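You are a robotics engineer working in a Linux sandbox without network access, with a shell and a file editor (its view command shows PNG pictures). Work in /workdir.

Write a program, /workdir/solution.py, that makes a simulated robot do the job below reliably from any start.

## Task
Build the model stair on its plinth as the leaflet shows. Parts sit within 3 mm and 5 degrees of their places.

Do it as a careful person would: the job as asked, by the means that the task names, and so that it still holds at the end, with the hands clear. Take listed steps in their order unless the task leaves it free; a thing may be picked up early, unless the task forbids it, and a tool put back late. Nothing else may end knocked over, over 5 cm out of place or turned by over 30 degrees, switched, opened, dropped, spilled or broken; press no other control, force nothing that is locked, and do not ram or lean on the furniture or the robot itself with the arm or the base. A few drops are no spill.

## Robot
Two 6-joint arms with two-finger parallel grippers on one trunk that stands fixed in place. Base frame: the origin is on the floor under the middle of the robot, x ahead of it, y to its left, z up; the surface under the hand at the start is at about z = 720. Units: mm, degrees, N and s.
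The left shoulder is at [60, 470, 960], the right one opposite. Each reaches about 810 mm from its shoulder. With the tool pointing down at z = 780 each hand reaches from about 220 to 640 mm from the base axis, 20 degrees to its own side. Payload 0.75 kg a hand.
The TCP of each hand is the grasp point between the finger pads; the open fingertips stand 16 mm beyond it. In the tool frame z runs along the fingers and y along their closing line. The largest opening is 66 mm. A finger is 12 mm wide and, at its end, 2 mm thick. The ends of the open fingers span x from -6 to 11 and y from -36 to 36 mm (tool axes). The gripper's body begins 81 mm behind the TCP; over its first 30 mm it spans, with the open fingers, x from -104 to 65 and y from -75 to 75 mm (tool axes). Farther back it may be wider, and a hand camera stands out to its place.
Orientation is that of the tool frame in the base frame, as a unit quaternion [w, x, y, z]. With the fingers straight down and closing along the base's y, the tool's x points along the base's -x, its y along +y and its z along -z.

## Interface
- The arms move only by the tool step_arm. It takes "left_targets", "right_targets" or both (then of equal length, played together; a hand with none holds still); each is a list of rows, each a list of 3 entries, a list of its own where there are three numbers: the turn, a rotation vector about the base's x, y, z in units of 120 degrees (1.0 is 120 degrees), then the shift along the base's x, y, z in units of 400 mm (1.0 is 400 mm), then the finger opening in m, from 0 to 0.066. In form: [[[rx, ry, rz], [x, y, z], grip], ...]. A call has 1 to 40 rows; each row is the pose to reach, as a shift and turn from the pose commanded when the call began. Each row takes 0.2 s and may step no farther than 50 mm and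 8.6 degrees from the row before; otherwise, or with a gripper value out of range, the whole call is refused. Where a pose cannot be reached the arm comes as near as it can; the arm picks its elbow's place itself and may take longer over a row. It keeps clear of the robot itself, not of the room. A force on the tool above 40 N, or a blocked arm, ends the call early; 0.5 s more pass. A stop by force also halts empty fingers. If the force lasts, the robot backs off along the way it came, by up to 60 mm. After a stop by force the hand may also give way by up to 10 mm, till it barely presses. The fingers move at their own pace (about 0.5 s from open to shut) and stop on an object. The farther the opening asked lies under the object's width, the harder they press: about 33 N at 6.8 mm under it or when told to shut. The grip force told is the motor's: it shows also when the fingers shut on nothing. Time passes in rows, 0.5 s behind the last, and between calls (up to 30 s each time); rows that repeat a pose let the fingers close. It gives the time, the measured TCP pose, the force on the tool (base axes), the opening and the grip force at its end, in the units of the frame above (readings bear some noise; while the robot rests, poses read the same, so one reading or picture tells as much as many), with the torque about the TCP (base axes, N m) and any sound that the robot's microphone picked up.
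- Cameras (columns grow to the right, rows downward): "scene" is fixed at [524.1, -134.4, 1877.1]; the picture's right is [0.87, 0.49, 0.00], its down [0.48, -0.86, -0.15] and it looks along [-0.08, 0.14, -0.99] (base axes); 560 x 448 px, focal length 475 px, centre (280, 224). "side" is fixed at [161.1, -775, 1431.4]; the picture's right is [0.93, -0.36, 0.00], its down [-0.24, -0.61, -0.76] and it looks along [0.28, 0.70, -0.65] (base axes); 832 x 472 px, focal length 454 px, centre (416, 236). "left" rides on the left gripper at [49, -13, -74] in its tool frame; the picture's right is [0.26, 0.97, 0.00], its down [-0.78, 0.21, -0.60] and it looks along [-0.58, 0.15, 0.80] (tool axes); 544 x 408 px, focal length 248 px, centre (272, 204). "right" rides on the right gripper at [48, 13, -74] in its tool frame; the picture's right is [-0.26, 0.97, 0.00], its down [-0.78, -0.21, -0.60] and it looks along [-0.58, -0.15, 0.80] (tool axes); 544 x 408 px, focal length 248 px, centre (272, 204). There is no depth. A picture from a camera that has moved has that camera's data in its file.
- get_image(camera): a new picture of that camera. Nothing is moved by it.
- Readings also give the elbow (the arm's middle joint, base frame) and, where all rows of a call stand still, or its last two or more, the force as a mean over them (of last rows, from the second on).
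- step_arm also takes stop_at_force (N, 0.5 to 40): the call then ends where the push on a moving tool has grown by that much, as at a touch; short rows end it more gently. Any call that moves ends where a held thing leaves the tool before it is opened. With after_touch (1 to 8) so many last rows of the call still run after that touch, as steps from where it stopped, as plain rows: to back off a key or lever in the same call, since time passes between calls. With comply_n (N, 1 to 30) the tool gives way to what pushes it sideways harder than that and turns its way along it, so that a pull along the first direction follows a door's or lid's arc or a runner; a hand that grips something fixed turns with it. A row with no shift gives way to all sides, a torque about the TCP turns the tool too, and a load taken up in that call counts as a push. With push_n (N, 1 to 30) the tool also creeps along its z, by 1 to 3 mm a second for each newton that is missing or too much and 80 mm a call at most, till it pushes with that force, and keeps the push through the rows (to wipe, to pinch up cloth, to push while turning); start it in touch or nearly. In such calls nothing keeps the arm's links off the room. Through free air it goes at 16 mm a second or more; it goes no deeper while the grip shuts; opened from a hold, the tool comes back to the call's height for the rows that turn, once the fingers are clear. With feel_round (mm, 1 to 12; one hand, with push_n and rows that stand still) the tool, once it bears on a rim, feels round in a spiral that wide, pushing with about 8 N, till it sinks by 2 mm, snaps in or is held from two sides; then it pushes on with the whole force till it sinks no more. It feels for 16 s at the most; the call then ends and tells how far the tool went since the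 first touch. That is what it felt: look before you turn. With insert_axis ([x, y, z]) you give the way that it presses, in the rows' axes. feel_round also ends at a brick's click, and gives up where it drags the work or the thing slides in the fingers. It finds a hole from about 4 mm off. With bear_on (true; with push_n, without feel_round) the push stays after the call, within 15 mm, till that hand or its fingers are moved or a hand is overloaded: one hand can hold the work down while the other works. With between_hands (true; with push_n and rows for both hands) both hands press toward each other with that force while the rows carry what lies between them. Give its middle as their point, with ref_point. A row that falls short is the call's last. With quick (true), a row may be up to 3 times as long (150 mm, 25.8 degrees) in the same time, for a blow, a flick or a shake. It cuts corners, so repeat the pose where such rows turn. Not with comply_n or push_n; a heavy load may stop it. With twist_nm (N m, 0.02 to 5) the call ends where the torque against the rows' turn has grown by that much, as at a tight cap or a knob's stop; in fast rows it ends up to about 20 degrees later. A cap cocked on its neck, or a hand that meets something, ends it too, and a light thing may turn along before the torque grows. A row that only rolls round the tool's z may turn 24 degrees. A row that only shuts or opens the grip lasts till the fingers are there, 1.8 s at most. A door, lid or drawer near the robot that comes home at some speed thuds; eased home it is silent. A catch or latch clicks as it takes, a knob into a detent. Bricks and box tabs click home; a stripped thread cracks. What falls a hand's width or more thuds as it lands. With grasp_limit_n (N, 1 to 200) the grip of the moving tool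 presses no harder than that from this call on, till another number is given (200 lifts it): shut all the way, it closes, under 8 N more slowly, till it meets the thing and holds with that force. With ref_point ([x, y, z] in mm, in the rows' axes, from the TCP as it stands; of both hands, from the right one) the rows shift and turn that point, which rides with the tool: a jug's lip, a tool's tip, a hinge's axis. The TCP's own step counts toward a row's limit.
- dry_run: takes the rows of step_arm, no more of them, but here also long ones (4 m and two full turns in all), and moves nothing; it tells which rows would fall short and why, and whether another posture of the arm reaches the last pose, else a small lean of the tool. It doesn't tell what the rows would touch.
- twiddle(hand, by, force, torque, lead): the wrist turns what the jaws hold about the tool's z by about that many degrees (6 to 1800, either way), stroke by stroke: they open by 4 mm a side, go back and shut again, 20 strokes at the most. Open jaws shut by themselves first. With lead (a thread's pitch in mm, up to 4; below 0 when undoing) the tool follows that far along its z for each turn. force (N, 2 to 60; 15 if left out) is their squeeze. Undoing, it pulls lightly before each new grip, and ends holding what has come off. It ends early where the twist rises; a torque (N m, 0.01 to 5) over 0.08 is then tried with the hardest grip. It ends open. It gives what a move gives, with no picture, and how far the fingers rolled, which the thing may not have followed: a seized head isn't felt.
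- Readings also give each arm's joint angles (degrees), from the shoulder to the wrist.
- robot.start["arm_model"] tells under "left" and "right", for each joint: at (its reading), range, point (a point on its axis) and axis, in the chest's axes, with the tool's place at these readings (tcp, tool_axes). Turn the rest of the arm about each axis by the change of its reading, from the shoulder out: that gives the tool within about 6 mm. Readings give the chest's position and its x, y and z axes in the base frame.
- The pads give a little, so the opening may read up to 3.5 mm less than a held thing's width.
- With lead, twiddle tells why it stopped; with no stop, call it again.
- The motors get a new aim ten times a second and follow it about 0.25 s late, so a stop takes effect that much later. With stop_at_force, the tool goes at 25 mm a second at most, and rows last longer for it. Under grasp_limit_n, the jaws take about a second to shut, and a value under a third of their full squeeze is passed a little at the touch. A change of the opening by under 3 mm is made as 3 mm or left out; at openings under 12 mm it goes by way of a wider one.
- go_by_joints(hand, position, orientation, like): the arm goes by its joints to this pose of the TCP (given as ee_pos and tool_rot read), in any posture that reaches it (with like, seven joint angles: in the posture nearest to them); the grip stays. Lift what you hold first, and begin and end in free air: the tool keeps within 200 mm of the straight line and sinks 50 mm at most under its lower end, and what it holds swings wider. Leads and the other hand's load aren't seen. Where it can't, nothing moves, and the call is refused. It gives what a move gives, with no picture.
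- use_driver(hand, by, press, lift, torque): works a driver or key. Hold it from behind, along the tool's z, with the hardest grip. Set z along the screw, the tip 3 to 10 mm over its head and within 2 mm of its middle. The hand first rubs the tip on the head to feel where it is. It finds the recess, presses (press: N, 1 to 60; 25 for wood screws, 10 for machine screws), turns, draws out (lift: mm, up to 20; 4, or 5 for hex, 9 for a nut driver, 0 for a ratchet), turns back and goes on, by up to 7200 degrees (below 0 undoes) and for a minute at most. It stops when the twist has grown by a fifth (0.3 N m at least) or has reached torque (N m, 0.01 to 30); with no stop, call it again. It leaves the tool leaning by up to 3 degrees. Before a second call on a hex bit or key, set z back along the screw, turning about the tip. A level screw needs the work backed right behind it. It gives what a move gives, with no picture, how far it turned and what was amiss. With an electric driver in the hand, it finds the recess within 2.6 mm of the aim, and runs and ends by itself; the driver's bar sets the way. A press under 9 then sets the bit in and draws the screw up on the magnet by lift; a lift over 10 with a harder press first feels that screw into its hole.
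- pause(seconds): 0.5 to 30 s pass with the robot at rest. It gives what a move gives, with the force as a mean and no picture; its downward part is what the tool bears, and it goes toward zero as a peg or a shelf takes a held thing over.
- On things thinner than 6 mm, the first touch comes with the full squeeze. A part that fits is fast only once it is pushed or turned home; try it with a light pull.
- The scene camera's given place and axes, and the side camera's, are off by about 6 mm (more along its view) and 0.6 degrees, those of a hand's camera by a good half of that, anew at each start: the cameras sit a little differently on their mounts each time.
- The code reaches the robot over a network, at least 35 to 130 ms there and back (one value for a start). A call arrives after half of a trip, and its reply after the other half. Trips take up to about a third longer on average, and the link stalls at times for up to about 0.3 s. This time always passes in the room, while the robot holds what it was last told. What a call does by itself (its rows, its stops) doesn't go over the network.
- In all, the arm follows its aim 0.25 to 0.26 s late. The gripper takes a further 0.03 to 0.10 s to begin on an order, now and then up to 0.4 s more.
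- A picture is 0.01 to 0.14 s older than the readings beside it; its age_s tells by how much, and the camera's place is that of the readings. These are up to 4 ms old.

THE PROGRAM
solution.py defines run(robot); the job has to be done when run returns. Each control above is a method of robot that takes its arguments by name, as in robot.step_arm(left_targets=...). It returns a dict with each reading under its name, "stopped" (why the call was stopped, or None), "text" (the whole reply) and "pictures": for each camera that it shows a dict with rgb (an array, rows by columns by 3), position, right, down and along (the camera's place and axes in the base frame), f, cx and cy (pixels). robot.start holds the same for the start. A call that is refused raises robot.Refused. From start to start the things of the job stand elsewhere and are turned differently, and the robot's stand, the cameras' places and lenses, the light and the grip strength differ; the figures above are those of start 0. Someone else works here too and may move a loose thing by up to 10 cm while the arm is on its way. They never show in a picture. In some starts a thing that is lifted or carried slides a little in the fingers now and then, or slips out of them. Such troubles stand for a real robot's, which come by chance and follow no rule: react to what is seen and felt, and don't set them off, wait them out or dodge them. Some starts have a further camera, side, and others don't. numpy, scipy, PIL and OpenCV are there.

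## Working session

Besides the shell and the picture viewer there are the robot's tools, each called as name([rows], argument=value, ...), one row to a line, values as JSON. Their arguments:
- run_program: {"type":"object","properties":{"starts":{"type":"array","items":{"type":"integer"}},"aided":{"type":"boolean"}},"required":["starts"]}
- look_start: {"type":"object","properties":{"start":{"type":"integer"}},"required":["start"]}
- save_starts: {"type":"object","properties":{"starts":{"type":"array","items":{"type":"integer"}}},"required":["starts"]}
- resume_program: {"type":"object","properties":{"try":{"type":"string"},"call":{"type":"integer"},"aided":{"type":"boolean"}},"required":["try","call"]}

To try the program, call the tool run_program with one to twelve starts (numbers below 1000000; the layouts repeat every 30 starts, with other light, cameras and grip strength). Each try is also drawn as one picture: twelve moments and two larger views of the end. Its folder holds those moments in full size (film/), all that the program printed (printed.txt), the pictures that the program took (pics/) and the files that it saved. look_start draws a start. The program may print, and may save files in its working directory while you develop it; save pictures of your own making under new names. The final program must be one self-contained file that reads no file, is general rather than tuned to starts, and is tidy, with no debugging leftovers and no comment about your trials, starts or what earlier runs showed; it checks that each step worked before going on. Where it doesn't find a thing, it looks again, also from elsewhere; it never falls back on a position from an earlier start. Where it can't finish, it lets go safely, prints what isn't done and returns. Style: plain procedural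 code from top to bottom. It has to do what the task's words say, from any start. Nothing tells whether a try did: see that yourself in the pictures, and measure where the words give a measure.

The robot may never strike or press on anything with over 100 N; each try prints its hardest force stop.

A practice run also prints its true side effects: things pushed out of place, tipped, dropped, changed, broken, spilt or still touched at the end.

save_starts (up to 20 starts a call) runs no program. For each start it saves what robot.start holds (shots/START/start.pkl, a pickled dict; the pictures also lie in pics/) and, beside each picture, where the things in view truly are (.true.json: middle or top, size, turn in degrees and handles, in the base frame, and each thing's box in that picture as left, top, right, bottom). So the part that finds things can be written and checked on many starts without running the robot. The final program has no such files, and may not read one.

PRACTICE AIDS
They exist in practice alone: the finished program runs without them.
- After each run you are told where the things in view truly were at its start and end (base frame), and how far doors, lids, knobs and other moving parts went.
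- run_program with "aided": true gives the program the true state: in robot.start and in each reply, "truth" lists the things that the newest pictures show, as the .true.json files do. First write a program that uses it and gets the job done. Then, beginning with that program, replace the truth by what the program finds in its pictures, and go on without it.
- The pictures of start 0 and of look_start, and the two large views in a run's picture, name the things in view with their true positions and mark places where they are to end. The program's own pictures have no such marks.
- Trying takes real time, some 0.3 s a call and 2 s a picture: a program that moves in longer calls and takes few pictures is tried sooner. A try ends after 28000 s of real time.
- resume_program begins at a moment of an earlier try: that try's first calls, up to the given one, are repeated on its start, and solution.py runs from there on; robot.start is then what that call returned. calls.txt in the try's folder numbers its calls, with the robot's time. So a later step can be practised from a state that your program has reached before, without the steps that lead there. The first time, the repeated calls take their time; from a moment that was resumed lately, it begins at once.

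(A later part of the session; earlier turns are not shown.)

```bash
cd /workdir; cat src/c_kit.py src/d_see.py
```

```text
# ---------------------------------------------------------------- the kit
# The bench frame has its origin on the bench top under the middle of the flight; the stair rises toward -y.

GOING, RISE = 44, 30
PITCH = np.degrees(np.arctan2(RISE, GOING))
STEPS = range(4)


def plinth_shape():
    grooves = [(x - 7.15, x + 7.15, -88.1, 88.3, 12, 99) for x in (-42, 42)] + [(-42, 42, 78.7, 85.3, 14, 99)]
    base = blocks([(-72, 72, -157, 138, 0, 21.8)], WALNUT, grooves + [(34.85, 49.15, 101.85, 116.15, 5, 99)])
    walls = blocks([(-49.3, 49.3, -144.2, -88.1, 21.8, 134.2)], WHITE, [(-34.6, 34.6, -91.1, 0, 0, 999)])
    top = blocks([(-57, 57, -148, -88.5, 134.2, 141.8)], OAK,
                 [(-35, 35, -91.1, 0, 0, 999), (34.85, 49.15, -112.15, -97.85, 0, 999)])
    return shape(base + walls + top)


def string_shape(side):
    fronts, tops = [88 - GOING * k for k in STEPS], [32 + RISE * k for k in STEPS]
    slot = (2.1, 9) if side < 0 else (-9, -2.1)
    board = blocks([(-7.1, 7.1, y - GOING, y, 0, z) for y, z in zip(fronts, tops)], WHITE,
                   [(*slot, y - 9.15, y - 3.05, z - RISE, 999) for y, z in zip(fronts, tops)])
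    dowels = [(0, y - 33.2, [(z, 2.4), (z + 4.8, 2.4), (z + 7.2, 1.4)], OAK) for y, z in zip(fronts, tops)]
    return shape(board, dowels, [bore(0, y - 19.7, z, 3.1) for y, z in zip(fronts, tops) if side > 0])


def tread_shape():
    board = blocks([(-57, 57, -24, 26.1, -4, 4), (-34.3, 34.3, -26.5, -24, -4, 4)], OAK)
    return shape(board, holes=[bore(x, y, z, r) for x, y, r in ((-42, -13.3, 2.7), (42, -13.3, 2.7), (42, 0.2, 3.9)) for z in (4, -4)])


def post_shape(height):
    return shape(blocks([(-9.9, 9.9, -9.9, 9.9, 0, height), (-6.9, 6.9, -6.9, 6.9, -16, 0)], OAK,
                        [(-4.4, 4.4, -20, 20, height - 33.5, 999)]))


def spindle_shape():
    profile = [(-20, 1.9), (-17, 2.9), (0, 2.9), (0, 5.9), (20.5, 5.9), (22, 5.3), (24.5, 5.7), (29.5, 4.8), (38, 6),
               (71, 4.2), (74.5, 5.4), (79, 4.5), (88, 4.3), (88, 3), (101, 3), (104, 1.8)]
    return shape([], [(0, 0, profile, WHITE)], step=2)


def rail_shape():
    """The handrail as it lies on the bench, its lower end toward +y."""
    level, slope = spin(EX, PITCH), np.tan(np.radians(PITCH))
    section = [(side * x, z) for side in (1, -1) for x, z in ((7.9, 0), (7.9, 12.5), (4, 17))]
    bar = hull([(x, end * 116.9 - z * slope, z) for x, z in section for end in (1, -1)], OAK)
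    lower = hull(carry(frame((0, 116.9, 0)) @ level, corners_of(-4, 4, -1, 9, 1.7, 13.2)), OAK)
    upper = hull(carry(frame((0, -116.9, 0)) @ level, corners_of(-4, 4, -8.5, 1, 6.7, 19.3)), OAK)
    groove = [(3.3 * side, y, 0, 0, side, 0) for side in (1, -1) for y in np.arange(-96, 97, 4)]
    return shape([bar, lower, upper], holes=groove, step=2)


def cap_shape():
    base = hull(corners_of(-14.4, 14.4, -14.4, 14.4, 0, 10.4) + corners_of(-10.5, 10.5, -10.5, 10.5, 14, 14), OAK)
    ball = [(24.1 + 9.5 * np.sin(a), 9.5 * np.cos(a)) for a in np.radians(np.linspace(-62, 85, 11))]
    return shape([base], [(0, 0, [(14, 4.5)] + ball, OAK)], step=1.5)


PLINTH = plinth_shape()
RACKS = [shape(blocks([box], BOARD)) for box in (
    (-18, 78, -413, -205, 0, 15.6), (-52, 52, 190, 342, 0, 11.8), (-197, -129, 95, 439, 0, 7.8),
    (-128, -92, -374, -214, 0, 23.7), (-183, -67, -451, -407, 0, 21.7))]
BENCH_TOP = shape(blocks([(-275, 410, -600, 600, -200, 0)], BENCH), step=200)
LEAFLET = shape([hull([(x, y, z) for y in (-210, 210) for x, z in ((0, 0), (150, 260), (200, 0))], PAPER)], step=8)
PAD = 3.4
PINCH = np.array([PAD, 0, 12])


def kind_of(form, stuff, pinches, turns, rests, ways, feet, step=10, snug=False):
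    """A kind of part with all the grasps on it.

    A pinch is (point, closing axis, width, how far the fingertips pass the point, cost); turns are those about z that
    leave the part the same, rests the turns in which it can lie. A way is (cost, poses) and leads into the part's place;
    its second pose is just short of touching. Feet are the points that have to meet the stair. A snug part is set
    against what is behind it."""
    grasps, facts, ring = [], [], spin(EY, np.arange(0, 360, step))[:, None] @ spin(EZ, np.array([0, 180]))
    throat = np.linspace((PAD, 0, -10), (PAD, 0, -80), 15)
    for point, closing, width, beyond, cost in pinches:
        across = frame(point, np.array([np.roll(closing, -1), closing, np.roll(closing, 1)]).T)
        T = across @ ring.reshape(-1, 4, 4) @ frame((-PAD, 0, beyond - 16))
        buried = (depth_in(form, carry(T, throat).reshape(-1, 3)) > 0).reshape(len(T), -1).sum(1)
        T, buried = T[buried < 8], buried[buried < 8]
        free = room(carry(T, np.vstack([finger_points(width + 4)] + list(PALM_SKINS.values()))), 0, [(form, np.eye(4))], 2)
        grasps += list(T[free > 0.5])
        facts += [(width, cost + 0.4 * count) for count in buried[free > 0.5]]
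    turns, middle = spin(EZ, np.arange(turns) * 360 / turns), (form['low'] + form['high']) / 2
    rests = frame(R=turn(np.array(rests))) @ frame(-middle)
    rests = frame(np.outer(carry(rests, form['corners'])[..., 2].min(1), -EZ)) @ rests
    widths, costs = np.tile(np.transpose(facts), len(turns))
    return dict(form=form, stuff=stuff, skin=skin_of(form, 7), grasps=(turns[:, None] @ grasps).reshape(-1, 4, 4),
                widths=widths, costs=costs, families=len(grasps), turns=turns, feet=np.array(feet, float),
                rests=rests, ways=ways, middle=middle, snug=snug)


def way_down(*offsets):
    """Poses at (y, z) from a part's place, and that place."""
    return [frame((0, y, z)) for y, z in offsets + ((0, 0),)]


def string_kind(side):
    spots = [(70, 20), (50, 20), (25, 50), (5, 50), (-15, 80), (-34, 80), (-56, 110), (-74, 110), (-20, 60), (-58, 90),
             (-74, 60), (-74, 14), (-25, 14), (25, 14)]
    pinches = [((0, y, z), EX, 14.2, 4, abs(y + 21) / 35) for y, z in spots] + [((0, -66, z), EY, 44, 3, 2) for z in (114, 117)]
    tipped = [frame((0, 88, 0)) @ pose @ spin(EX, -5.5) @ frame((0, -88, 0)) for pose in way_down((8, 40), (0, 14))]
    return kind_of(string_shape(side), WHITE, pinches, 1, [(0, 0, 0), (0, 90, 0), (0, -90, 0), (90, 0, 0)],
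                   [(0, way_down((12, 40), (1, 14))), (4, tipped)], [(0, 88, 0), (0, -88, 0)], snug=True)


def riser_kind():
    pinches = [((x, 0, z), EY, 5.6, 4, abs(x) / 30 + (z > 9) / 2) for x in (-28, -14, 0, 14, 28) for z in (8, 11, -8)]
    pinches += [((x, 0, 0), EZ, 30, 1.2, 1) for x in (-30, 0, 30)]
    return kind_of(shape(blocks([(-39.5, 39.5, -2.8, 2.8, -15, 15)], WHITE), step=2), WHITE, pinches, 2,
                   [(0, 0, 0), (90, 0, 0)], [(0, way_down((4, 50), (0, 34)))], [(-39.5, 0, -15), (39.5, 0, -15)])


def tread_kind():
    pinches = [((side * x, 1, z), EY, 50.1, 3.5, 1 + z / 2) for x, z in ((55, 0), (56.2, 0), (57.4, 0), (55.5, 2), (57, 2))
               for side in (1, -1)]
    pinches += [((x, -0.2, 0), EY, 52.6, beyond, (beyond < 4) / 2) for x in (-22, 0, 22) for beyond in (2.5, 6)]
    pinches += [((x, y, 0), EZ, 8, 4, 1.5) for x, y in ((-48, 8), (48, 8), (0, 18), (0, -18))]
    straight = way_down((12, 36), (5, 12))
    ways = [(0, straight)] + [(drop / 2, straight[:-1] + [frame(drop * EZ)]) for drop in (4.6, 6)]
    return kind_of(tread_shape(), OAK, pinches, 1, [(0, 0, 0), (0, 180, 0)], ways,
                   [(-42, -13.3, -4), (42, -13.3, -4)], snug=True)


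def post_kind(height):
    pinches = [((0, 0, z), axis, 19.8, 5, abs(z - 60) / 60) for z in (14, 40, 65, height - 46) for axis in (EX, EY)]
    pinches += [((0, 0, height - 16), EX, 19.8, 5, 1)]
    return kind_of(post_shape(height), OAK, pinches, 2, [(0, 0, 0), (90, 0, 0), (0, 90, 0)],
                   [(0, way_down((0, 42), (0, 20)))], [(0, 0, -16), (0, 0, 0)])


def spindle_kind():
    pinches = [((0, 0, z), EY, width, 4, abs(z - 35) / 80) for z, width in ((9, 12), (36, 12), (58, 10), (78, 9.5))]
    return kind_of(spindle_shape(), WHITE, pinches, 18, [(90, 0, 0)], [(0, way_down((0, 45), (0, 24)))],
                   [(0, 0, -20), (0, 0, 0)], 15)


def rail_kind():
    pinches = [((0, y, z), axis, width, 4, abs(y) / 50) for y in np.arange(-8, 9) * 13.4 - 2
               for z, axis, width in ((7, EX, 15.8), (8.5, EZ, 17))]
    pinches += [((0, y, 2.5), EX, 15.8, 2, 4) for y in (-30, 0, 30)]
    pinches += [((0, -118, 8.5), EX, 15.8, 3, 3.5)] + [((0, y, 8.5), EX, 8, 1, 5) for y in (117, -128.5)]
    ways = [(0, [spin(EX, PITCH) @ pose @ spin(EX, -PITCH) for pose in way_down((0, 70), (0, 46))])]
    return kind_of(rail_shape(), OAK, pinches, 1, [(0, roll, 0) for roll in (0, 90, -90, 131, -131, 180)], ways,
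                   [(0, 120, 0), (0, -120, 0)])


def cap_kind():
    pinches = [((x, 0, 5.2), EY, 28.8, 3, abs(x) / 20) for x in (-8, 0, 8)]
    pinches += [((0, 0, 24.1), EY, 19, 4, 2)]
    return kind_of(cap_shape(), OAK, pinches, 4, [(0, 0, 0), (105, 0, 0)], [(0, way_down((0, 34), (0, 10)))],
                   [(10, 10, 0), (-10, -10, 0)])


def parts_list():
    """The parts in the leaflet's order: each with its place, and with its place in a rack unless it lies loose."""
    riser, tread, spindle, cap = riser_kind(), tread_kind(), spindle_kind(), cap_kind()
    rows = [('plain string', string_kind(-1), (-42, 0, 12), (0, -309, 6)),
            ('bored string', string_kind(1), (42, 0, 12), (60, -309, 6))]
    rows += [(f'riser {k + 1}', riser, (0, 81.9 - GOING * k, 29 + RISE * k), (0, 209 + 38 * k, 19)) for k in STEPS]
    rows += [(f'tread {k + 1}', tread, (0, 68.1 - GOING * k, 48 + RISE * k), None) for k in STEPS]
    rows += [('short post', post_kind(139.5), (42, 109, 22), (-158, -429, 22)),
             ('tall post', post_kind(157), (42.1, -105.4, 142), (-92, -429, 22))]
    rows += [(f'spindle {k + 1}', spindle, (42, 68.3 - GOING * k, 52 + RISE * k), (-110, -234 - 40 * k, 24)) for k in STEPS]
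    rows += [('handrail', rail_kind(), (42, 2, 193.2), None), ('lower cap', cap, (42, 109, 155), None),
             ('upper cap', cap, (42, -105, 292.5), None)]
    return [dict(name=name, kind=kind, place=frame(place) @ spin(EX, -PITCH * (name == 'handrail')), holder=None,
                 T=None if rack is None else frame(rack), racked=rack is not None, done=False, rests=kind['rests'][:1],
                 last=np.array(rack or (-160, 0, 0)))
            for name, kind, place, rack in rows]
# ---------------------------------------------------------------- matching shapes to pictures

# Brightness and redness (red less blue) of each stuff's upturned face.
TONES = np.array([(125, 3), (215, 0), (125, 90), (72, 42), (130, 50), (35, 12), (35, 0), (200, 0)], float)
REDNESS_WEIGHT = 1.3


def view_of(picture, camera):
    """A picture made ready for matching; camera is its believed frame."""
    rgb = picture['rgb'].astype(np.float32)
    tones = np.dstack([rgb.mean(2), REDNESS_WEIGHT * (rgb[..., 0] - rgb[..., 2])])
    return dict(rgb=picture['rgb'], tones=cv2.GaussianBlur(tones, (0, 0), 0.6), T=camera, f=picture['f'],
                centre=np.array([picture['cx'], picture['cy']]) - 0.5, extent=np.array(rgb.shape[1::-1]))


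def project(view, points):
    q = (points - view['T'][:3, 3]) @ view['T'][:3, :3]
    depth = np.maximum(q[..., 2], 1e-3)
    return q[..., :2] / depth[..., None] * view['f'] + view['centre'], depth


def rays_of(view, pixels):
    flat = (np.asarray(pixels, float) - view['centre']) / view['f']
    return np.concatenate([flat, np.ones(flat.shape[:-1] + (1,))], -1) @ view['T'][:3, :3].T


def outline(form, T, eye):
    """Points and tangents on a body's edges and, as seen from eye, on the outlines of its round pieces."""
    x, y, z, r, slope, stuff = form['rounds'].T
    o = carry(inverse(T), eye)
    cosine = (r + slope * (o[2] - z)) / (np.hypot(o[0] - x, o[1] - y) + 1e-9)
    points, tangents = [form['points']], [form['tangents']]
    inner, side = [np.where(form['rim'], HOLE, -1)], [np.cross(EZ, form['tangents'])]
    for sign in (1, -1):
        angle = np.arctan2(o[1] - y, o[0] - x) + sign * np.arccos(np.clip(cosine, -1, 1))
        c, s, seen = np.cos(angle), np.sin(angle), np.abs(cosine) < 0.97
        points.append(np.c_[x + r * c, y + r * s, z][seen])
        tangents.append(unit(np.c_[slope * c, slope * s, np.ones(len(c))])[seen])
        inner.append(stuff[seen].astype(int))
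        side.append(unit(np.c_[-c, -s, slope])[seen])
    R = T[:3, :3].T
    return carry(T, np.vstack(points)), np.vstack(tangents) @ R, np.concatenate(inner), np.vstack(side) @ R


def sight(view, wanted, others, screens=(), spacing=4.0, limit=1000):
    """The edges of the wanted bodies that the view should show, each with the change of tone expected across it.

    Others may hide them; screens are bodies known only roughly, near which nothing is taken."""
    eye, bodies = view['T'][:3, 3], list(wanted) + list(others)
    points, tangents, inner, side = map(np.concatenate, zip(*(outline(form, T, eye) for form, T in wanted)))
    pixels, depth = project(view, points)
    along = project(view, points + 0.5 * tangents)[0] - pixels
    inside = (pixels > 5).all(1) & (pixels < view['extent'] - 6).all(1)
    keep = np.flatnonzero((depth > 25) & inside & (size(along) * depth > 0.125 * view['f']))
    keep = keep[thinned(np.c_[pixels[keep], spacing * np.abs(unit(along[keep])), depth[keep]], spacing)]
    keep = keep[cast(bodies, eye, points[keep] - eye)[0] > 1 - 0.35 / depth[keep]]
    keep = keep[np.linspace(0, len(keep) - 1, min(len(keep), 2 * limit)).astype(int)]
    for offset in ((0, 0), (5, 0), (-5, 0), (0, 5), (0, -5)) if screens else ():
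        keep = keep[cast(screens, eye, rays_of(view, pixels[keep] + offset))[0] > depth[keep] + 12]
    points, tangents, inner, side, pixels, depth = (a[keep] for a in (points, tangents, inner, side, pixels, depth))
    across = unit(along[keep])[:, ::-1] * [-1, 1]
    inward = np.sign(((project(view, points + 0.3 * side)[0] - pixels) * across).sum(1))
    sides = []
    for sign in (-1, 1):
        reach, stuff, normal = cast(bodies + list(screens), eye, rays_of(view, pixels + sign * 0.7 * across))
        own = (inner >= 0) & (inward == sign)
        stuff[own], normal[own], reach[own] = inner[own], EX, depth[own]
        sides.append((stuff, normal, TONES[stuff] * (0.68 + 0.32 * np.maximum(normal[:, 2:], -0.5)), reach))
    (stuff_a, normal_a, tone_a, reach_a), (stuff_b, normal_b, tone_b, reach_b) = sides
    change = (tone_b - tone_a) * [1, REDNESS_WEIGHT]
    sure = (stuff_a != stuff_b) & (size(change) > 0.15 * (tone_a[:, 0] + tone_b[:, 0]))
    change = np.where(sure[:, None], change, (tone_a + tone_b) * [1, REDNESS_WEIGHT])
    keep = (stuff_a != stuff_b) | ((normal_a * normal_b).sum(1) < 0.9) | (np.abs(reach_b - reach_a) > 0.03 * depth)
    keep = np.flatnonzero(keep)
    keep = keep[thinned(np.c_[pixels[keep], spacing * np.abs(across[keep]), spacing * sure[keep]], spacing)]
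    keep = keep[np.linspace(0, len(keep) - 1, min(len(keep), limit)).astype(int)]
    return dict(view=view, points=points[keep], tangents=tangents[keep], across=across[keep], sure=sure[keep],
                change=unit(change[keep]), weight=np.where(sure[keep], 1, 0.25), rim=inner[keep] == HOLE)


def some(edges, keep):
    return {key: value if key == 'view' else value[keep] for key, value in edges.items()}


def strength_of(edges, steps):
    """How well changes of tone (edge by place by tone) agree with those expected: 0 to 1, and the contrast.

    Where both sides are of one stuff, only the brightness may change, either way."""
    bright, red = edges['change'].T[..., None]
    along, astray = steps[..., 0] * bright + steps[..., 1] * red, np.abs(steps[..., 1] * bright - steps[..., 0] * red)
    agree = np.maximum(np.where(edges['sure'][:, None], along, np.abs(along) - 1.5 * astray), 0)
    return agree ** 2 / (agree ** 2 + 0.12 ** 2), agree


def cross_sections(edges, M, reach):
    """The picture sampled across each edge once moved by M: pixels, directions, offsets, match and contrast."""
    view, points = edges['view'], carry(M, edges['points'])
    pixels = project(view, points)[0]
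    along = unit(project(view, points + 0.5 * edges['tangents'] @ M[:3, :3].T)[0] - pixels)
    across = along[:, ::-1] * [-1, 1]
    offsets = np.arange(-reach - 1, reach + 1.01, 0.5)
    tones = 0
    for slide in (-1.3, 0, 1.3):
        at = (pixels[:, None] + offsets[:, None] * across[:, None] + slide * along[:, None]).astype(np.float32)
        tones = tones + cv2.remap(view['tones'], at, None, cv2.INTER_LINEAR, borderMode=cv2.BORDER_REPLICATE) / 3
    level = cv2.blur(tones[..., 0], (13, 1), borderType=cv2.BORDER_REPLICATE)[:, 2:-2, None]
    return (pixels, across, offsets[2:-2], *strength_of(edges, (tones[:, 4:] - tones[:, :-4]) / (level + 25)))


def peaks_of(offsets, match, contrast):
    """The local maxima of each cross-section: their exact offsets and their match (0 elsewhere)."""
    before, here, after = contrast[:, :-2], contrast[:, 1:-1], contrast[:, 2:]
    peak = (here > before) & (here >= after)
    shift = np.where(peak, 0.25 * (before - after) / np.minimum(before - 2 * here + after, -1e-9), 0)
    return offsets[1:-1] + shift, np.where(peak, match[:, 1:-1], 0)


def slopes_of(view, points, across, pivot):
    """How far points move along across (pixels) for each mm of shift and each degree of turn about pivot."""
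    R = view['T'][:3, :3]
    q = (points - view['T'][:3, 3]) @ R
    q[:, 2] = np.maximum(q[:, 2], 5)
    pull = np.c_[across, -(across * q[:, :2]).sum(1) / q[:, 2]] * (view['f'] / q[:, 2:]) @ R.T
    return np.c_[pull, np.radians(np.cross(points - pivot, pull))]


def settle(sets, pivot, spread, start=np.zeros(6), widths=(2.0, 1.3, 0.8), mean=np.zeros(6)):
    """The rigid motion of the edges in sets that fits their pictures best.

    spread is the covariance of that motion's shift and turn about pivot, beforehand, about mean.
    Gives the shift and turn, their covariance, and how well the edges match: 0 to 1."""
    x, belief, trust = start, np.linalg.inv(spread), np.concatenate([edges['weight'] for edges in sets])
    for width in widths:
        M, lines = motion(x, pivot), []
        for edges in sets:
            _, across, offsets, match, contrast = cross_sections(edges, M, np.ceil(2.5 * width + 1))
            slopes = slopes_of(edges['view'], carry(M, edges['points']), across, pivot + x[:3])
            lines.append((slopes, *peaks_of(offsets, match, contrast)))
        slopes, places, match = map(np.concatenate, zip(*lines))
        step = np.zeros(6)
        for _ in range(4):
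            near = match * np.exp(-0.5 * ((places - (slopes @ step)[:, None]) / width) ** 2)
            weight = near.sum(1)
            aim = (near * places).sum(1) / (weight + 1e-9)
            weight = weight / (weight + 0.3) * trust ** min(0.7 * width, 2) / (2 * width) ** 2
            total = belief + slopes.T @ (slopes * weight[:, None])
            step = np.linalg.solve(total, slopes.T @ (weight * aim) - belief @ (x - mean))
        x = np.r_[x[:3] + step[:3], turn_of(turn(step[3:]) @ turn(x[3:]))]
    return x, np.linalg.inv(total), near.max(1) @ trust / np.where(trust < 1, trust / 2, trust).sum()


def scan(edges, pivot, trials, blur):
    """A rough match, summed over the edges, for each of their trial shifts and turns."""
    view, total, scores = edges['view'], edges['weight'].sum(), []
    edges = some(edges, np.sort(np.argsort(np.arange(len(edges['weight'])) * 0.618 % 1 / edges['weight'])[:250]))
    soft = cv2.GaussianBlur(view['tones'], (0, 0), blur)
    field = np.dstack([cv2.Sobel(soft, -1, 1, 0), cv2.Sobel(soft, -1, 0, 1)]) * (0.2 * blur) / (soft[..., :1] + 25)
    for chunk in np.array_split(trials, len(trials) // 400 + 1):
        M = motion(chunk, pivot)
        pixels = project(view, carry(M, edges['points']))[0]
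        along = unit(project(view, carry(M, edges['points'] + 0.5 * edges['tangents']))[0] - pixels)
        at = sampled(field, pixels)
        steps = at[..., 2:] * along[..., :1] - at[..., :2] * along[..., 1:]
        scores.append(np.average(strength_of(edges, steps.transpose(1, 0, 2))[0], 0, edges['weight']))
    return total * np.concatenate(scores)


def seek(sets, pivot, spread, trials=None):
    """settle, where the edges may lie too far from their places for that alone: from the best of many trial motions."""
    root = np.linalg.cholesky(spread).T
    few = [(edges['view'], edges['points'][::len(edges['points']) // 12 + 1]) for edges in sets]
    span = np.sqrt(((spots_of(few, pivot, 0.1 * root) - spots_of(few, pivot, np.zeros(6))) ** 2).sum((0, 2)).mean()) * 10
    if span < 1.5:
        return settle(sets, pivot, spread)
    if trials is None:
        trials = CHANCE.normal(size=(int(min(3000, 30 * span ** 2)), 6)) @ root * 1.25
    for blur, count, width in ((min(5, 1 + span / 5), 24, 0.3), (min(3, 1 + span / 10), 10, 0.12), (1.5, 4, 0)):
        scores, places, best = sum(scan(edges, pivot, trials, blur) for edges in sets), spots_of(few, pivot, trials), []
        for _ in range(count):
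            best.append(scores.argmax())
            scores[size(places - places[best[-1]]).mean(1) < 1.5 * blur] -= 1e4
        near = CHANCE.normal(size=(int(np.clip(5 * span, 12, 70)), 1, 6)) @ root * width * min(1, 25 / span)
        starts, trials = trials[best], np.vstack([trials[best], (trials[best] + near).reshape(-1, 6)])
    results = [settle(sets, pivot, spread, start, (4.0, 3.0, 2.0, 1.3, 0.8)) for start in [np.zeros(6), *starts]]
    total = sum(edges['weight'].sum() for edges in sets)
    return max(results + [settle(sets, pivot, spread)], key=lambda r: total * r[2] - r[0] @ np.linalg.solve(spread, r[0]))


def spots_of(few, pivot, x):
    return np.concatenate([project(view, carry(motion(x, pivot), points))[0] for view, points in few], -2)


def sampled(field, pixels):
    return cv2.remap(field, np.clip(pixels, -9, 9999).astype(np.float32), None, cv2.INTER_LINEAR)


def grid(*spans):
    """Trial motions: every combination of six (half range, step) spans; 0 for one that stays fixed."""
    axes = [np.arange(-(s[0] // s[1]), s[0] // s[1] + 1) * s[1] if s else [0.0] for s in spans]
    return np.stack(np.meshgrid(*axes, indexing='ij'), -1).reshape(-1, 6)
```

```bash
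cd /workdir; cat src/e_plan.py
```

```text
# ---------------------------------------------------------------- planning

PARK = np.array([0, -45, 130, 0, 80, 0.0])
STAND = shape(blocks([(-400, 187, -650, 650, 700, 835)] + [(-20, 140, y - 80, y + 80, 835, 900) for y in (-470, 470)],
                     BLACK), step=200)
BACK_OFF = (12, 28, 50)


def pose_of(world, part):
    return part['T'] if part['holder'] is None else tool(world['arms'][part['holder']]) @ part['T']


def other_arm(world, arm):
    return world['arms']['left' if arm['name'] == 'right' else 'right']


def things(world, but=None):
    """The bodies in the room other than the arms, what they hold, and the part but."""
    loose = [part for part in world['parts'] if part is not but and part['holder'] is None and part['T'] is not None]
    return world['fixed'] + world['furniture'] + [(part['kind']['form'], part['T']) for part in loose]


def laden_bodies(world, arm):
    return arm_bodies(arm) + ([(arm['held']['kind']['form'], pose_of(world, arm['held']))] if arm['held'] else [])


def room_at(arm, q, opening, bodies, load=None, enough=30.0):
    """How far the arm keeps from bodies at each of the joint angles q; load is points in the tool frame."""
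    T, (upper, fore) = tool_at(arm, q), limbs_at(arm, q)
    groups = [(carry(T, finger_points(opening)), 0), (carry(T, PALM_SKINS[arm['name']]), 5), (carry(fore, FORE_SKIN), 10),
              (carry(upper, UPPER_SKIN[UPPER_SKIN[:, 2] > 120]), 10)] + ([] if load is None else [(carry(T, load), 0)])
    least = np.full(len(q), float(enough))
    for points, radius in groups:
        live = least > -5
        if live.any():
            least[live] = np.minimum(least[live], room(points[live], radius, bodies, enough))
    return least


def load_of(arm):
    return carry(arm['held']['T'], arm['held']['kind']['skin']) if arm['held'] else None


def inland(points):
    """How far points lie within the bench's edges."""
    return np.minimum(points - BENCH_TOP['low'], BENCH_TOP['high'] - points)[..., :2].min(-1)


def route(world, arm, goal, berth):
    """Joint angles that lead to goal and keep a load over the bench, or None; berth (up to 1) is how widely they avoid things."""
    bodies, load = things(world) + laden_bodies(world, other_arm(world, arm)), load_of(arm)
    ends = np.array([arm['q'], goal])
    spots, tight = tool_at(arm, ends), room_at(arm, ends, arm['width'], bodies, load)
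    nodes = [ends] + [joints_for(arm, frame(up * EZ) @ spots @ frame(-back * EZ))
                      for up, back in ((35, 0), (0, 45), (80, 0), (50, 50), (150, 0), (150, 30), (0, 120), (230, 60))]
    mixed = ends[0] + CHANCE.uniform(-0.1, 1.1, (150, 6)) * (ends[1] - ends[0])
    nodes = np.vstack(nodes + [mixed + CHANCE.normal((0, -22, 0, 0, 0, 0), (12, 16, 20, 20, 18, 20), (150, 6)), PARK])
    nodes = nodes[(leeway(nodes) > 0) | (np.arange(len(nodes)) < 2)]

    def clear(q):
        T = tool_at(arm, q)
        far = size(T[:, None, :3, 3] - spots[:, :3, 3])
        over_bench = True if load is None else inland(carry(T, load.mean(0))) > min(inland(carry(spots, load.mean(0))).min() - 10, 80)
        return over_bench & (room_at(arm, q, arm['width'], bodies, load) > np.minimum((tight - 1.5 + 0.22 * berth * far).min(1), 8 + 14 * berth))

    lengths, checked = size((nodes[:, None] - nodes) * LEVERS) + 60, set()
    for attempt in range(120):
        before, way = dijkstra(lengths, indices=0, return_predecessors=True)[1], [1]
        while way[0] > 0:
            way.insert(0, before[way[0]])
        if way[0] < 0:
            return None
        for a, b in zip(way, way[1:]):
            if (a, b) not in checked:
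                line = np.linspace(nodes[a], nodes[b], int(lengths[a, b] / 16) + 2)[1:]
                if not (clear(line[::-4]).all() and clear(line).all()):
                    lengths[a, b] = lengths[b, a] = np.inf
                    break
                checked.add((a, b))
        else:
            return nodes[way[1:]]
        if attempt == 0:
            lengths[2 + np.flatnonzero(~clear(nodes[2:]))] = np.inf


def opening_for(width, slack):
    return np.clip(width + slack, 14, WIDEST)


def stance_costs(world, arm, part, grasps, widths, poses, slack, leniency=0):
    """For each grasp, the cost of holding the part through poses and of coming and going with open fingers at the last.

    With leniency the fingers may come that much nearer to things than they should."""
    bodies, held = things(world, part), poses[-1] @ grasps
    frames = [held] + [held @ frame(-back * EZ) for back in BACK_OFF[::-1]] + [pose @ grasps for pose in poses[:-1]]
    q = joints_for(arm, np.array(frames))
    free = leeway(q).min(0)
    live = np.flatnonzero((free > -leniency) & (np.abs(q - q[0]).max((0, 2)) < 45))
    least = np.full(len(grasps), 8.0)
    for k in range(len(q)):
        if len(live):
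            opening = opening_for(widths[live], slack) if k <= len(BACK_OFF) else widths[live] + 2
            least[live] = np.minimum(least[live], room_at(arm, q[k, live], opening, bodies, enough=8.0))
            live = live[least[live] > 0.8 - leniency]
    upward = (held @ arm['mount'])[:, 2, 2]
    costs = np.full(len(grasps), np.inf)
    tight = 4 / np.maximum(least, 1) + 3 * np.maximum(1 - least, 0) - 0.5
    costs[live] = (tight + np.maximum(10 - free, 0) / 6 + 2 * np.maximum(upward + 0.55, 0))[live]
    return costs


def way_out(world, part):
    """Poses through which a part is lifted from where it stands, the highest first."""
    rises = np.array([70, 50, 35, 25])
    free = room(carry(frame(np.outer(rises, EZ)) @ part['T'], part['kind']['skin']), 0, things(world, part), 14)
    top = rises[np.flatnonzero(free >= free.max() - 1)[-1]]
    return [frame(rise * EZ) @ part['T'] for rise in (top, 12, 0)]


def by_family(kind, costs):
    """For each grasp the least cost among those that the part's symmetry makes the same, and which of them has it."""
    table = costs.reshape(-1, kind['families'])
    best = table.argmin(0) * kind['families'] + np.arange(kind['families'])
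    return np.tile(table.min(0), len(table)), np.tile(best, len(table))


def place_costs(world, arm, part, grasps, widths, leniency=0):
    """For each grasp the cost of setting the part into its place, and the way that is best for it."""
    table = [extra + stance_costs(world, arm, part, grasps, widths, [part['place'] @ pose for pose in poses], 7, leniency)
             for extra, poses in part['kind']['ways']]
    return np.min(table, 0), np.argmin(table, 0)


def pick_costs(world, arm, part, leniency):
    """For each grasp the cost of picking the part up with it, and how the hand comes at the part for that.

    A narrow part that lies awkwardly is taken with the hand leaning over; the fingers tip it straight as they shut."""
    kind, poses = part['kind'], way_out(world, part)
    up, table, reaches = (part['T'] @ kind['grasps'])[:, 2, :3], [], []
    for lean in (0, 11, -11, 22, -22):
        if lean == 0 or (not part['racked'] and np.min(table) > 2 + abs(lean) / 4):
            reaches.append(kind['grasps'] @ motion(np.c_[up * kind['widths'][:, None] * abs(lean) / 120, lean * np.cross(EY, up)], PINCH))
            costs = stance_costs(world, arm, part, reaches[-1], kind['widths'], poses, 10 - 1.7 * leniency, leniency)
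            table.append(costs + kind['costs'] + abs(lean) / 4 * (1 + (kind['widths'] / 40) ** 4))
    return np.min(table, 0), np.array(reaches)[np.argmin(table, 0), np.arange(len(up))]


def easiest_pick(world, part, leniency):
    """The hold with which a part is most easily picked up, and its cost."""
    arms, kind = list(world['arms'].values()), part['kind']
    costs, reaches = map(np.array, zip(*(pick_costs(world, arm, part, leniency) for arm in arms)))
    side, best = np.unravel_index(costs.argmin(), costs.shape)
    return (arms[side], kind['grasps'][best], kind['widths'][best], reaches[side, best], None), costs.min()


def rough_apart(grasps, widths):
    """A guess at how far the two hands keep from each other, for each left grasp and each right one."""
    radii, balls = np.array([3, 7, 15] * 2 + [24, 24, 24, 28, 15, 30]), []
    for T, width in zip(grasps, widths):
        finger = np.array([(3, 3, 13), (2, 7, -4), (0, 16, -38)]) + np.multiply.outer(width, EY / 2)[:, None]
        palm = np.tile([(0, -52, -97), (0, 0, -97), (0, 52, -97), (-85, 0, -115), (55, 0, -81), (0, 0, -160)], (len(T), 1, 1))
        balls.append(carry(T, np.concatenate([finger, finger * (1, -1, 1), palm], 1)).astype(np.float32))
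    return np.min([cdist(balls[0][:, i], balls[1][:, j]) - radii[i] - radii[j] for i in range(12) for j in range(12)], 0)


def hands_apart(first, second):
    """How far two hands keep from each other when one of them comes or goes; each is (arm, grasp, width)."""
    least = 14
    for (arm, grasp, width), (other, take, span) in ((first, second), (second, first)):
        T = take @ frame(np.outer((0, 10, 20, 35, 50), -EZ))
        hand = hand_bodies(arm['name'], grasp, width)
        for points, radius in ((finger_points(span), 0), (finger_points(opening_for(span, 12)), 0), (PALM_SKINS[other['name']], 8)):
            least = min(least, room(carry(T, points), radius, hand, 14).min())
    return least


def meeting(world, giver, taker, part, grasp, take):
    """A pose of the part, low over the bench, at which one hand can pass it to the other; or None."""
    count = 6000
    spots = CHANCE.uniform((-190, -130, 60), (20, 130, 330), (count, 3)) + world['base'][1, 3] * EY
    poses = frame(spots, Rotation.from_quat(CHANCE.normal(size=(count, 4))).as_matrix()) @ frame(-part['kind']['middle'])
    q = np.array([joints_for(arm, poses @ T @ frame(-back * EZ)) for arm, T in ((giver, grasp), (taker, take))
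                  for back in (0, BACK_OFF[-1])])
    free = leeway(q).min(0) - 2 * np.maximum(np.abs(q[::2] - q[1::2]).max((0, 2)) - 25, 0)
    costs = np.maximum(20 - free, 0) / 6 + spots[:, 2] / 60 + size((q[0] - giver['q']) * LEVERS) / 600
    costs += 2 * np.maximum((poses @ take @ taker['mount'])[:, 2, 2] + 0.4, 0)
    best = [k for k in np.argsort(costs) if free[k] > 3][:60]
    if not best:
        return None
    bodies, skin = things(world, part), carry(inverse(grasp), part['kind']['skin'])
    least = np.min([room_at(arm, q[k, best], WIDEST, bodies, skin if k == 0 else None)
                    for k, arm in enumerate((giver, giver, taker, taker))], 0)
    for k in np.array(best)[least > 25]:
        limbs = arm_bodies(dict(giver, q=q[0, k]))[3:]
        if room_at(taker, q[2:, k], WIDEST, limbs).min() > 15 and room_at(
                giver, q[:2, k], WIDEST, arm_bodies(dict(taker, q=q[2, k]))[3:]).min() > 15:
            return poses[k]


def plan(world, part, leniency=0, whim=0):
    """The cheapest chain of holds that takes a part to its place, and its cost.

    A hold is (arm, grasp, width, how the hand comes at the part, the part's pose if it is handed over); a part that is in
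    a hand already begins with that. Whim is added to the costs at random, so that a new try goes about it differently."""
    kind, holds, firsts, lasts = part['kind'], [], [], []
    grasps, widths, count = kind['grasps'], kind['widths'], len(kind['grasps'])
    for arm in world['arms'].values():
        last = by_family(kind, place_costs(world, arm, part, grasps, widths, leniency)[0])[0] + kind['costs']
        first, reaches = np.full(count, np.inf), grasps
        if not part['holder']:
            costs, reaches = pick_costs(world, arm, part, leniency)
            costs += CHANCE.uniform(0, whim, count)
            best = by_family(kind, costs)[1]
            first[best] = costs[best]
        chosen = [np.argsort(first + last)[:5], CHANCE.permutation(count)[:120]]
        chosen += [np.argsort(costs + CHANCE.uniform(0, 4, count))[:min(200, (costs < np.inf).sum())] for costs in (first, last)]
        chosen = np.unique(np.concatenate(chosen))
        holds.append([(arm, grasps[k], widths[k], kind['costs'][k], reaches[k]) for k in chosen])
        firsts, lasts = firsts + list(first[chosen]), lasts + list(last[chosen])
        if arm['held'] is part:
            own = kind['turns'] @ inverse(part['T'])
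            holds[-1].append((arm, own[0], part['width'], 0, None))
            firsts.append(0)
            lasts.append(place_costs(world, arm, part, own, np.full(len(own), part['width']), leniency + 2)[0].min())
    apart = rough_apart(*([np.array([hold[k] for hold in side]) for side in holds] for k in (1, 2)))
    lefts, holds = len(holds[0]), holds[0] + holds[1]
    lengths, meetings = np.full((len(holds) + 2,) * 2, np.inf), {}
    lengths[:lefts, lefts:-2] = np.where(apart > 3, 5 + 20 / np.clip(apart, 3, 25), np.inf)
    lengths[:-2, :-2] = np.minimum(lengths, lengths.T)[:-2, :-2] + CHANCE.uniform(0, whim, len(holds)) + [hold[3] for hold in holds]
    lengths[-2, :-2], lengths[:-2, -1] = np.add(firsts, 0.01), np.add(lasts, 0.01)
    for _ in range(120):
        costs, before = dijkstra(lengths, indices=len(holds), return_predecessors=True)
        if costs[-1] == np.inf:
            break
        chain = [before[-1]]
        while before[chain[0]] < len(holds):
            chain.insert(0, before[chain[0]])
        for a, b in zip(chain, chain[1:]):
            if (a, b) not in meetings:
                fits = hands_apart(holds[a][:3], holds[b][:3]) > 3
                meetings[a, b] = meeting(world, holds[a][0], holds[b][0], part, holds[a][1], holds[b][1]) if fits else None
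            if meetings[a, b] is None:
                lengths[a] += 0.1
                lengths[:, b] += 0.1
                lengths[a, b] = np.inf
                break
        else:
            passes = [holds[b][:3] + (holds[b][1], meetings[a, b]) for a, b in zip(chain, chain[1:])]
            return [holds[chain[0]][:3] + (holds[chain[0]][4], None)] + passes, costs[-1]
    return None, np.inf


def resting_place(world, part):
    """A free and handy spot on the bench where the held part can be laid down, aslant if the hand needs that; or None."""
    arm, kind, count = world['arms'][part['holder']], part['kind'], 5000
    spots, grasp = CHANCE.uniform((-215, -400, 0), (-90, 400, 0), (count, 3)), inverse(part['T'])
    rests = CHANCE.choice(kind['rests'], count) @ CHANCE.choice(kind['turns'], count)
    tilts = CHANCE.choice((0, 0, 0, 15, 30, 45, 60), (count, 1))
    stances = frame(R=turn(tilts * unit(np.cross(EZ, (rests @ grasp)[:, :3, 2])))) @ rests
    tips = carry(grasp, corners_of(-2, 9, -part['width'] / 2 - 6, part['width'] / 2 + 6, 16, 16))
    spots[:, 2] = -carry(stances, np.vstack([kind['form']['corners'], tips]))[..., 2].min(1)
    poses = frame(spots) @ spin(EZ, CHANCE.uniform(0, 360, count)) @ stances
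    falls = tilts[:, 0] / 6 + carry(poses - rests, kind['middle'])[:, 2] / 4
    keep = np.flatnonzero(leeway(joints_for(arm, poses @ grasp)) > 0)[:1000]
    if len(keep):
        poses, skins = poses[keep], carry(poses[keep], kind['skin'][::3])
        free = np.minimum(room(skins, 0, [body for body in things(world) if body[0] is not BENCH_TOP], 60), inland(skins).min(1))
        costs = stance_costs(world, arm, part, np.tile(grasp, (len(poses), 1, 1)), np.full(len(poses), part['width']),
                             [frame(40 * EZ) @ poses, poses], 8, 2)
        costs += 150 / np.maximum(free, 0.01) + np.abs(poses[:, 1, 3] - world['base'][1, 3]) / 150
        costs += falls[keep] + 2 * (poses[:, 2, 2] < 0.9)
        if costs.min() < 60:
            return poses[costs.argmin()]


def viewpoints(world, arm, points, reach, part=None, crosswise=(), more=()):
    """Joint angles from which the arm's camera has a good view of points, the best first.

    The part does not count as hiding them; the view should run across the lines from crosswise; more are further bodies."""
    count, middle = 5000, points.mean(0)
    azimuth, slant, roll, far = CHANCE.uniform((0, 12, 0, reach[0]), (360, 72, 360, reach[1]), (count, 4)).T
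    cameras = frame(middle) @ spin(EZ, azimuth) @ spin(EY, 180 - slant) @ spin(EZ, roll) @ frame(np.outer(far, -EZ)) @ spin(EX, -20)
    q, eyes = joints_for(arm, cameras @ inverse(arm['mount'])), cameras[:, :3, 3]
    costs = np.maximum(12 - leeway(q), 0) / 8 + size((q - arm['q']) * LEVERS) / 1500 + far / 100 + np.abs(slant - 45) / 60
    for spot in crosswise:
        costs += 3 * (unit(eyes - middle) @ unit(spot - middle)) ** 2
    best = np.flatnonzero(leeway(q) > 2)
    ranked, best = best[np.argsort(costs[best] + CHANCE.uniform(0, 1.5, len(best)))], best[:0]
    other = other_arm(world, arm)
    around, solid = things(world, part) + arm_bodies(other) + list(more), things(world) + laden_bodies(world, other) + list(more)
    for first in range(0, len(ranked), 160):
        if len(best) < 30:
            batch = ranked[first:first + 160]
            best = np.r_[best, batch[room_at(arm, q[batch], WIDEST, solid) > 24]][:60]
    for k in best:
        seen = (points - eyes[k]) @ cameras[k, :3, :3]
        hidden = cast(around + hand_bodies(arm['name'], cameras[k] @ inverse(arm['mount']), WIDEST)[:2], eyes[k], points - eyes[k])
        shown = (np.abs(seen[:, :2]) < seen[:, 2:] * (1, 0.75)).all(1) & (hidden[0] > 1 - 2 / seen[:, 2])
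        costs[k] += 6 * (1 - shown.mean())
    return list(q[best[np.argsort(costs[best])]])
```

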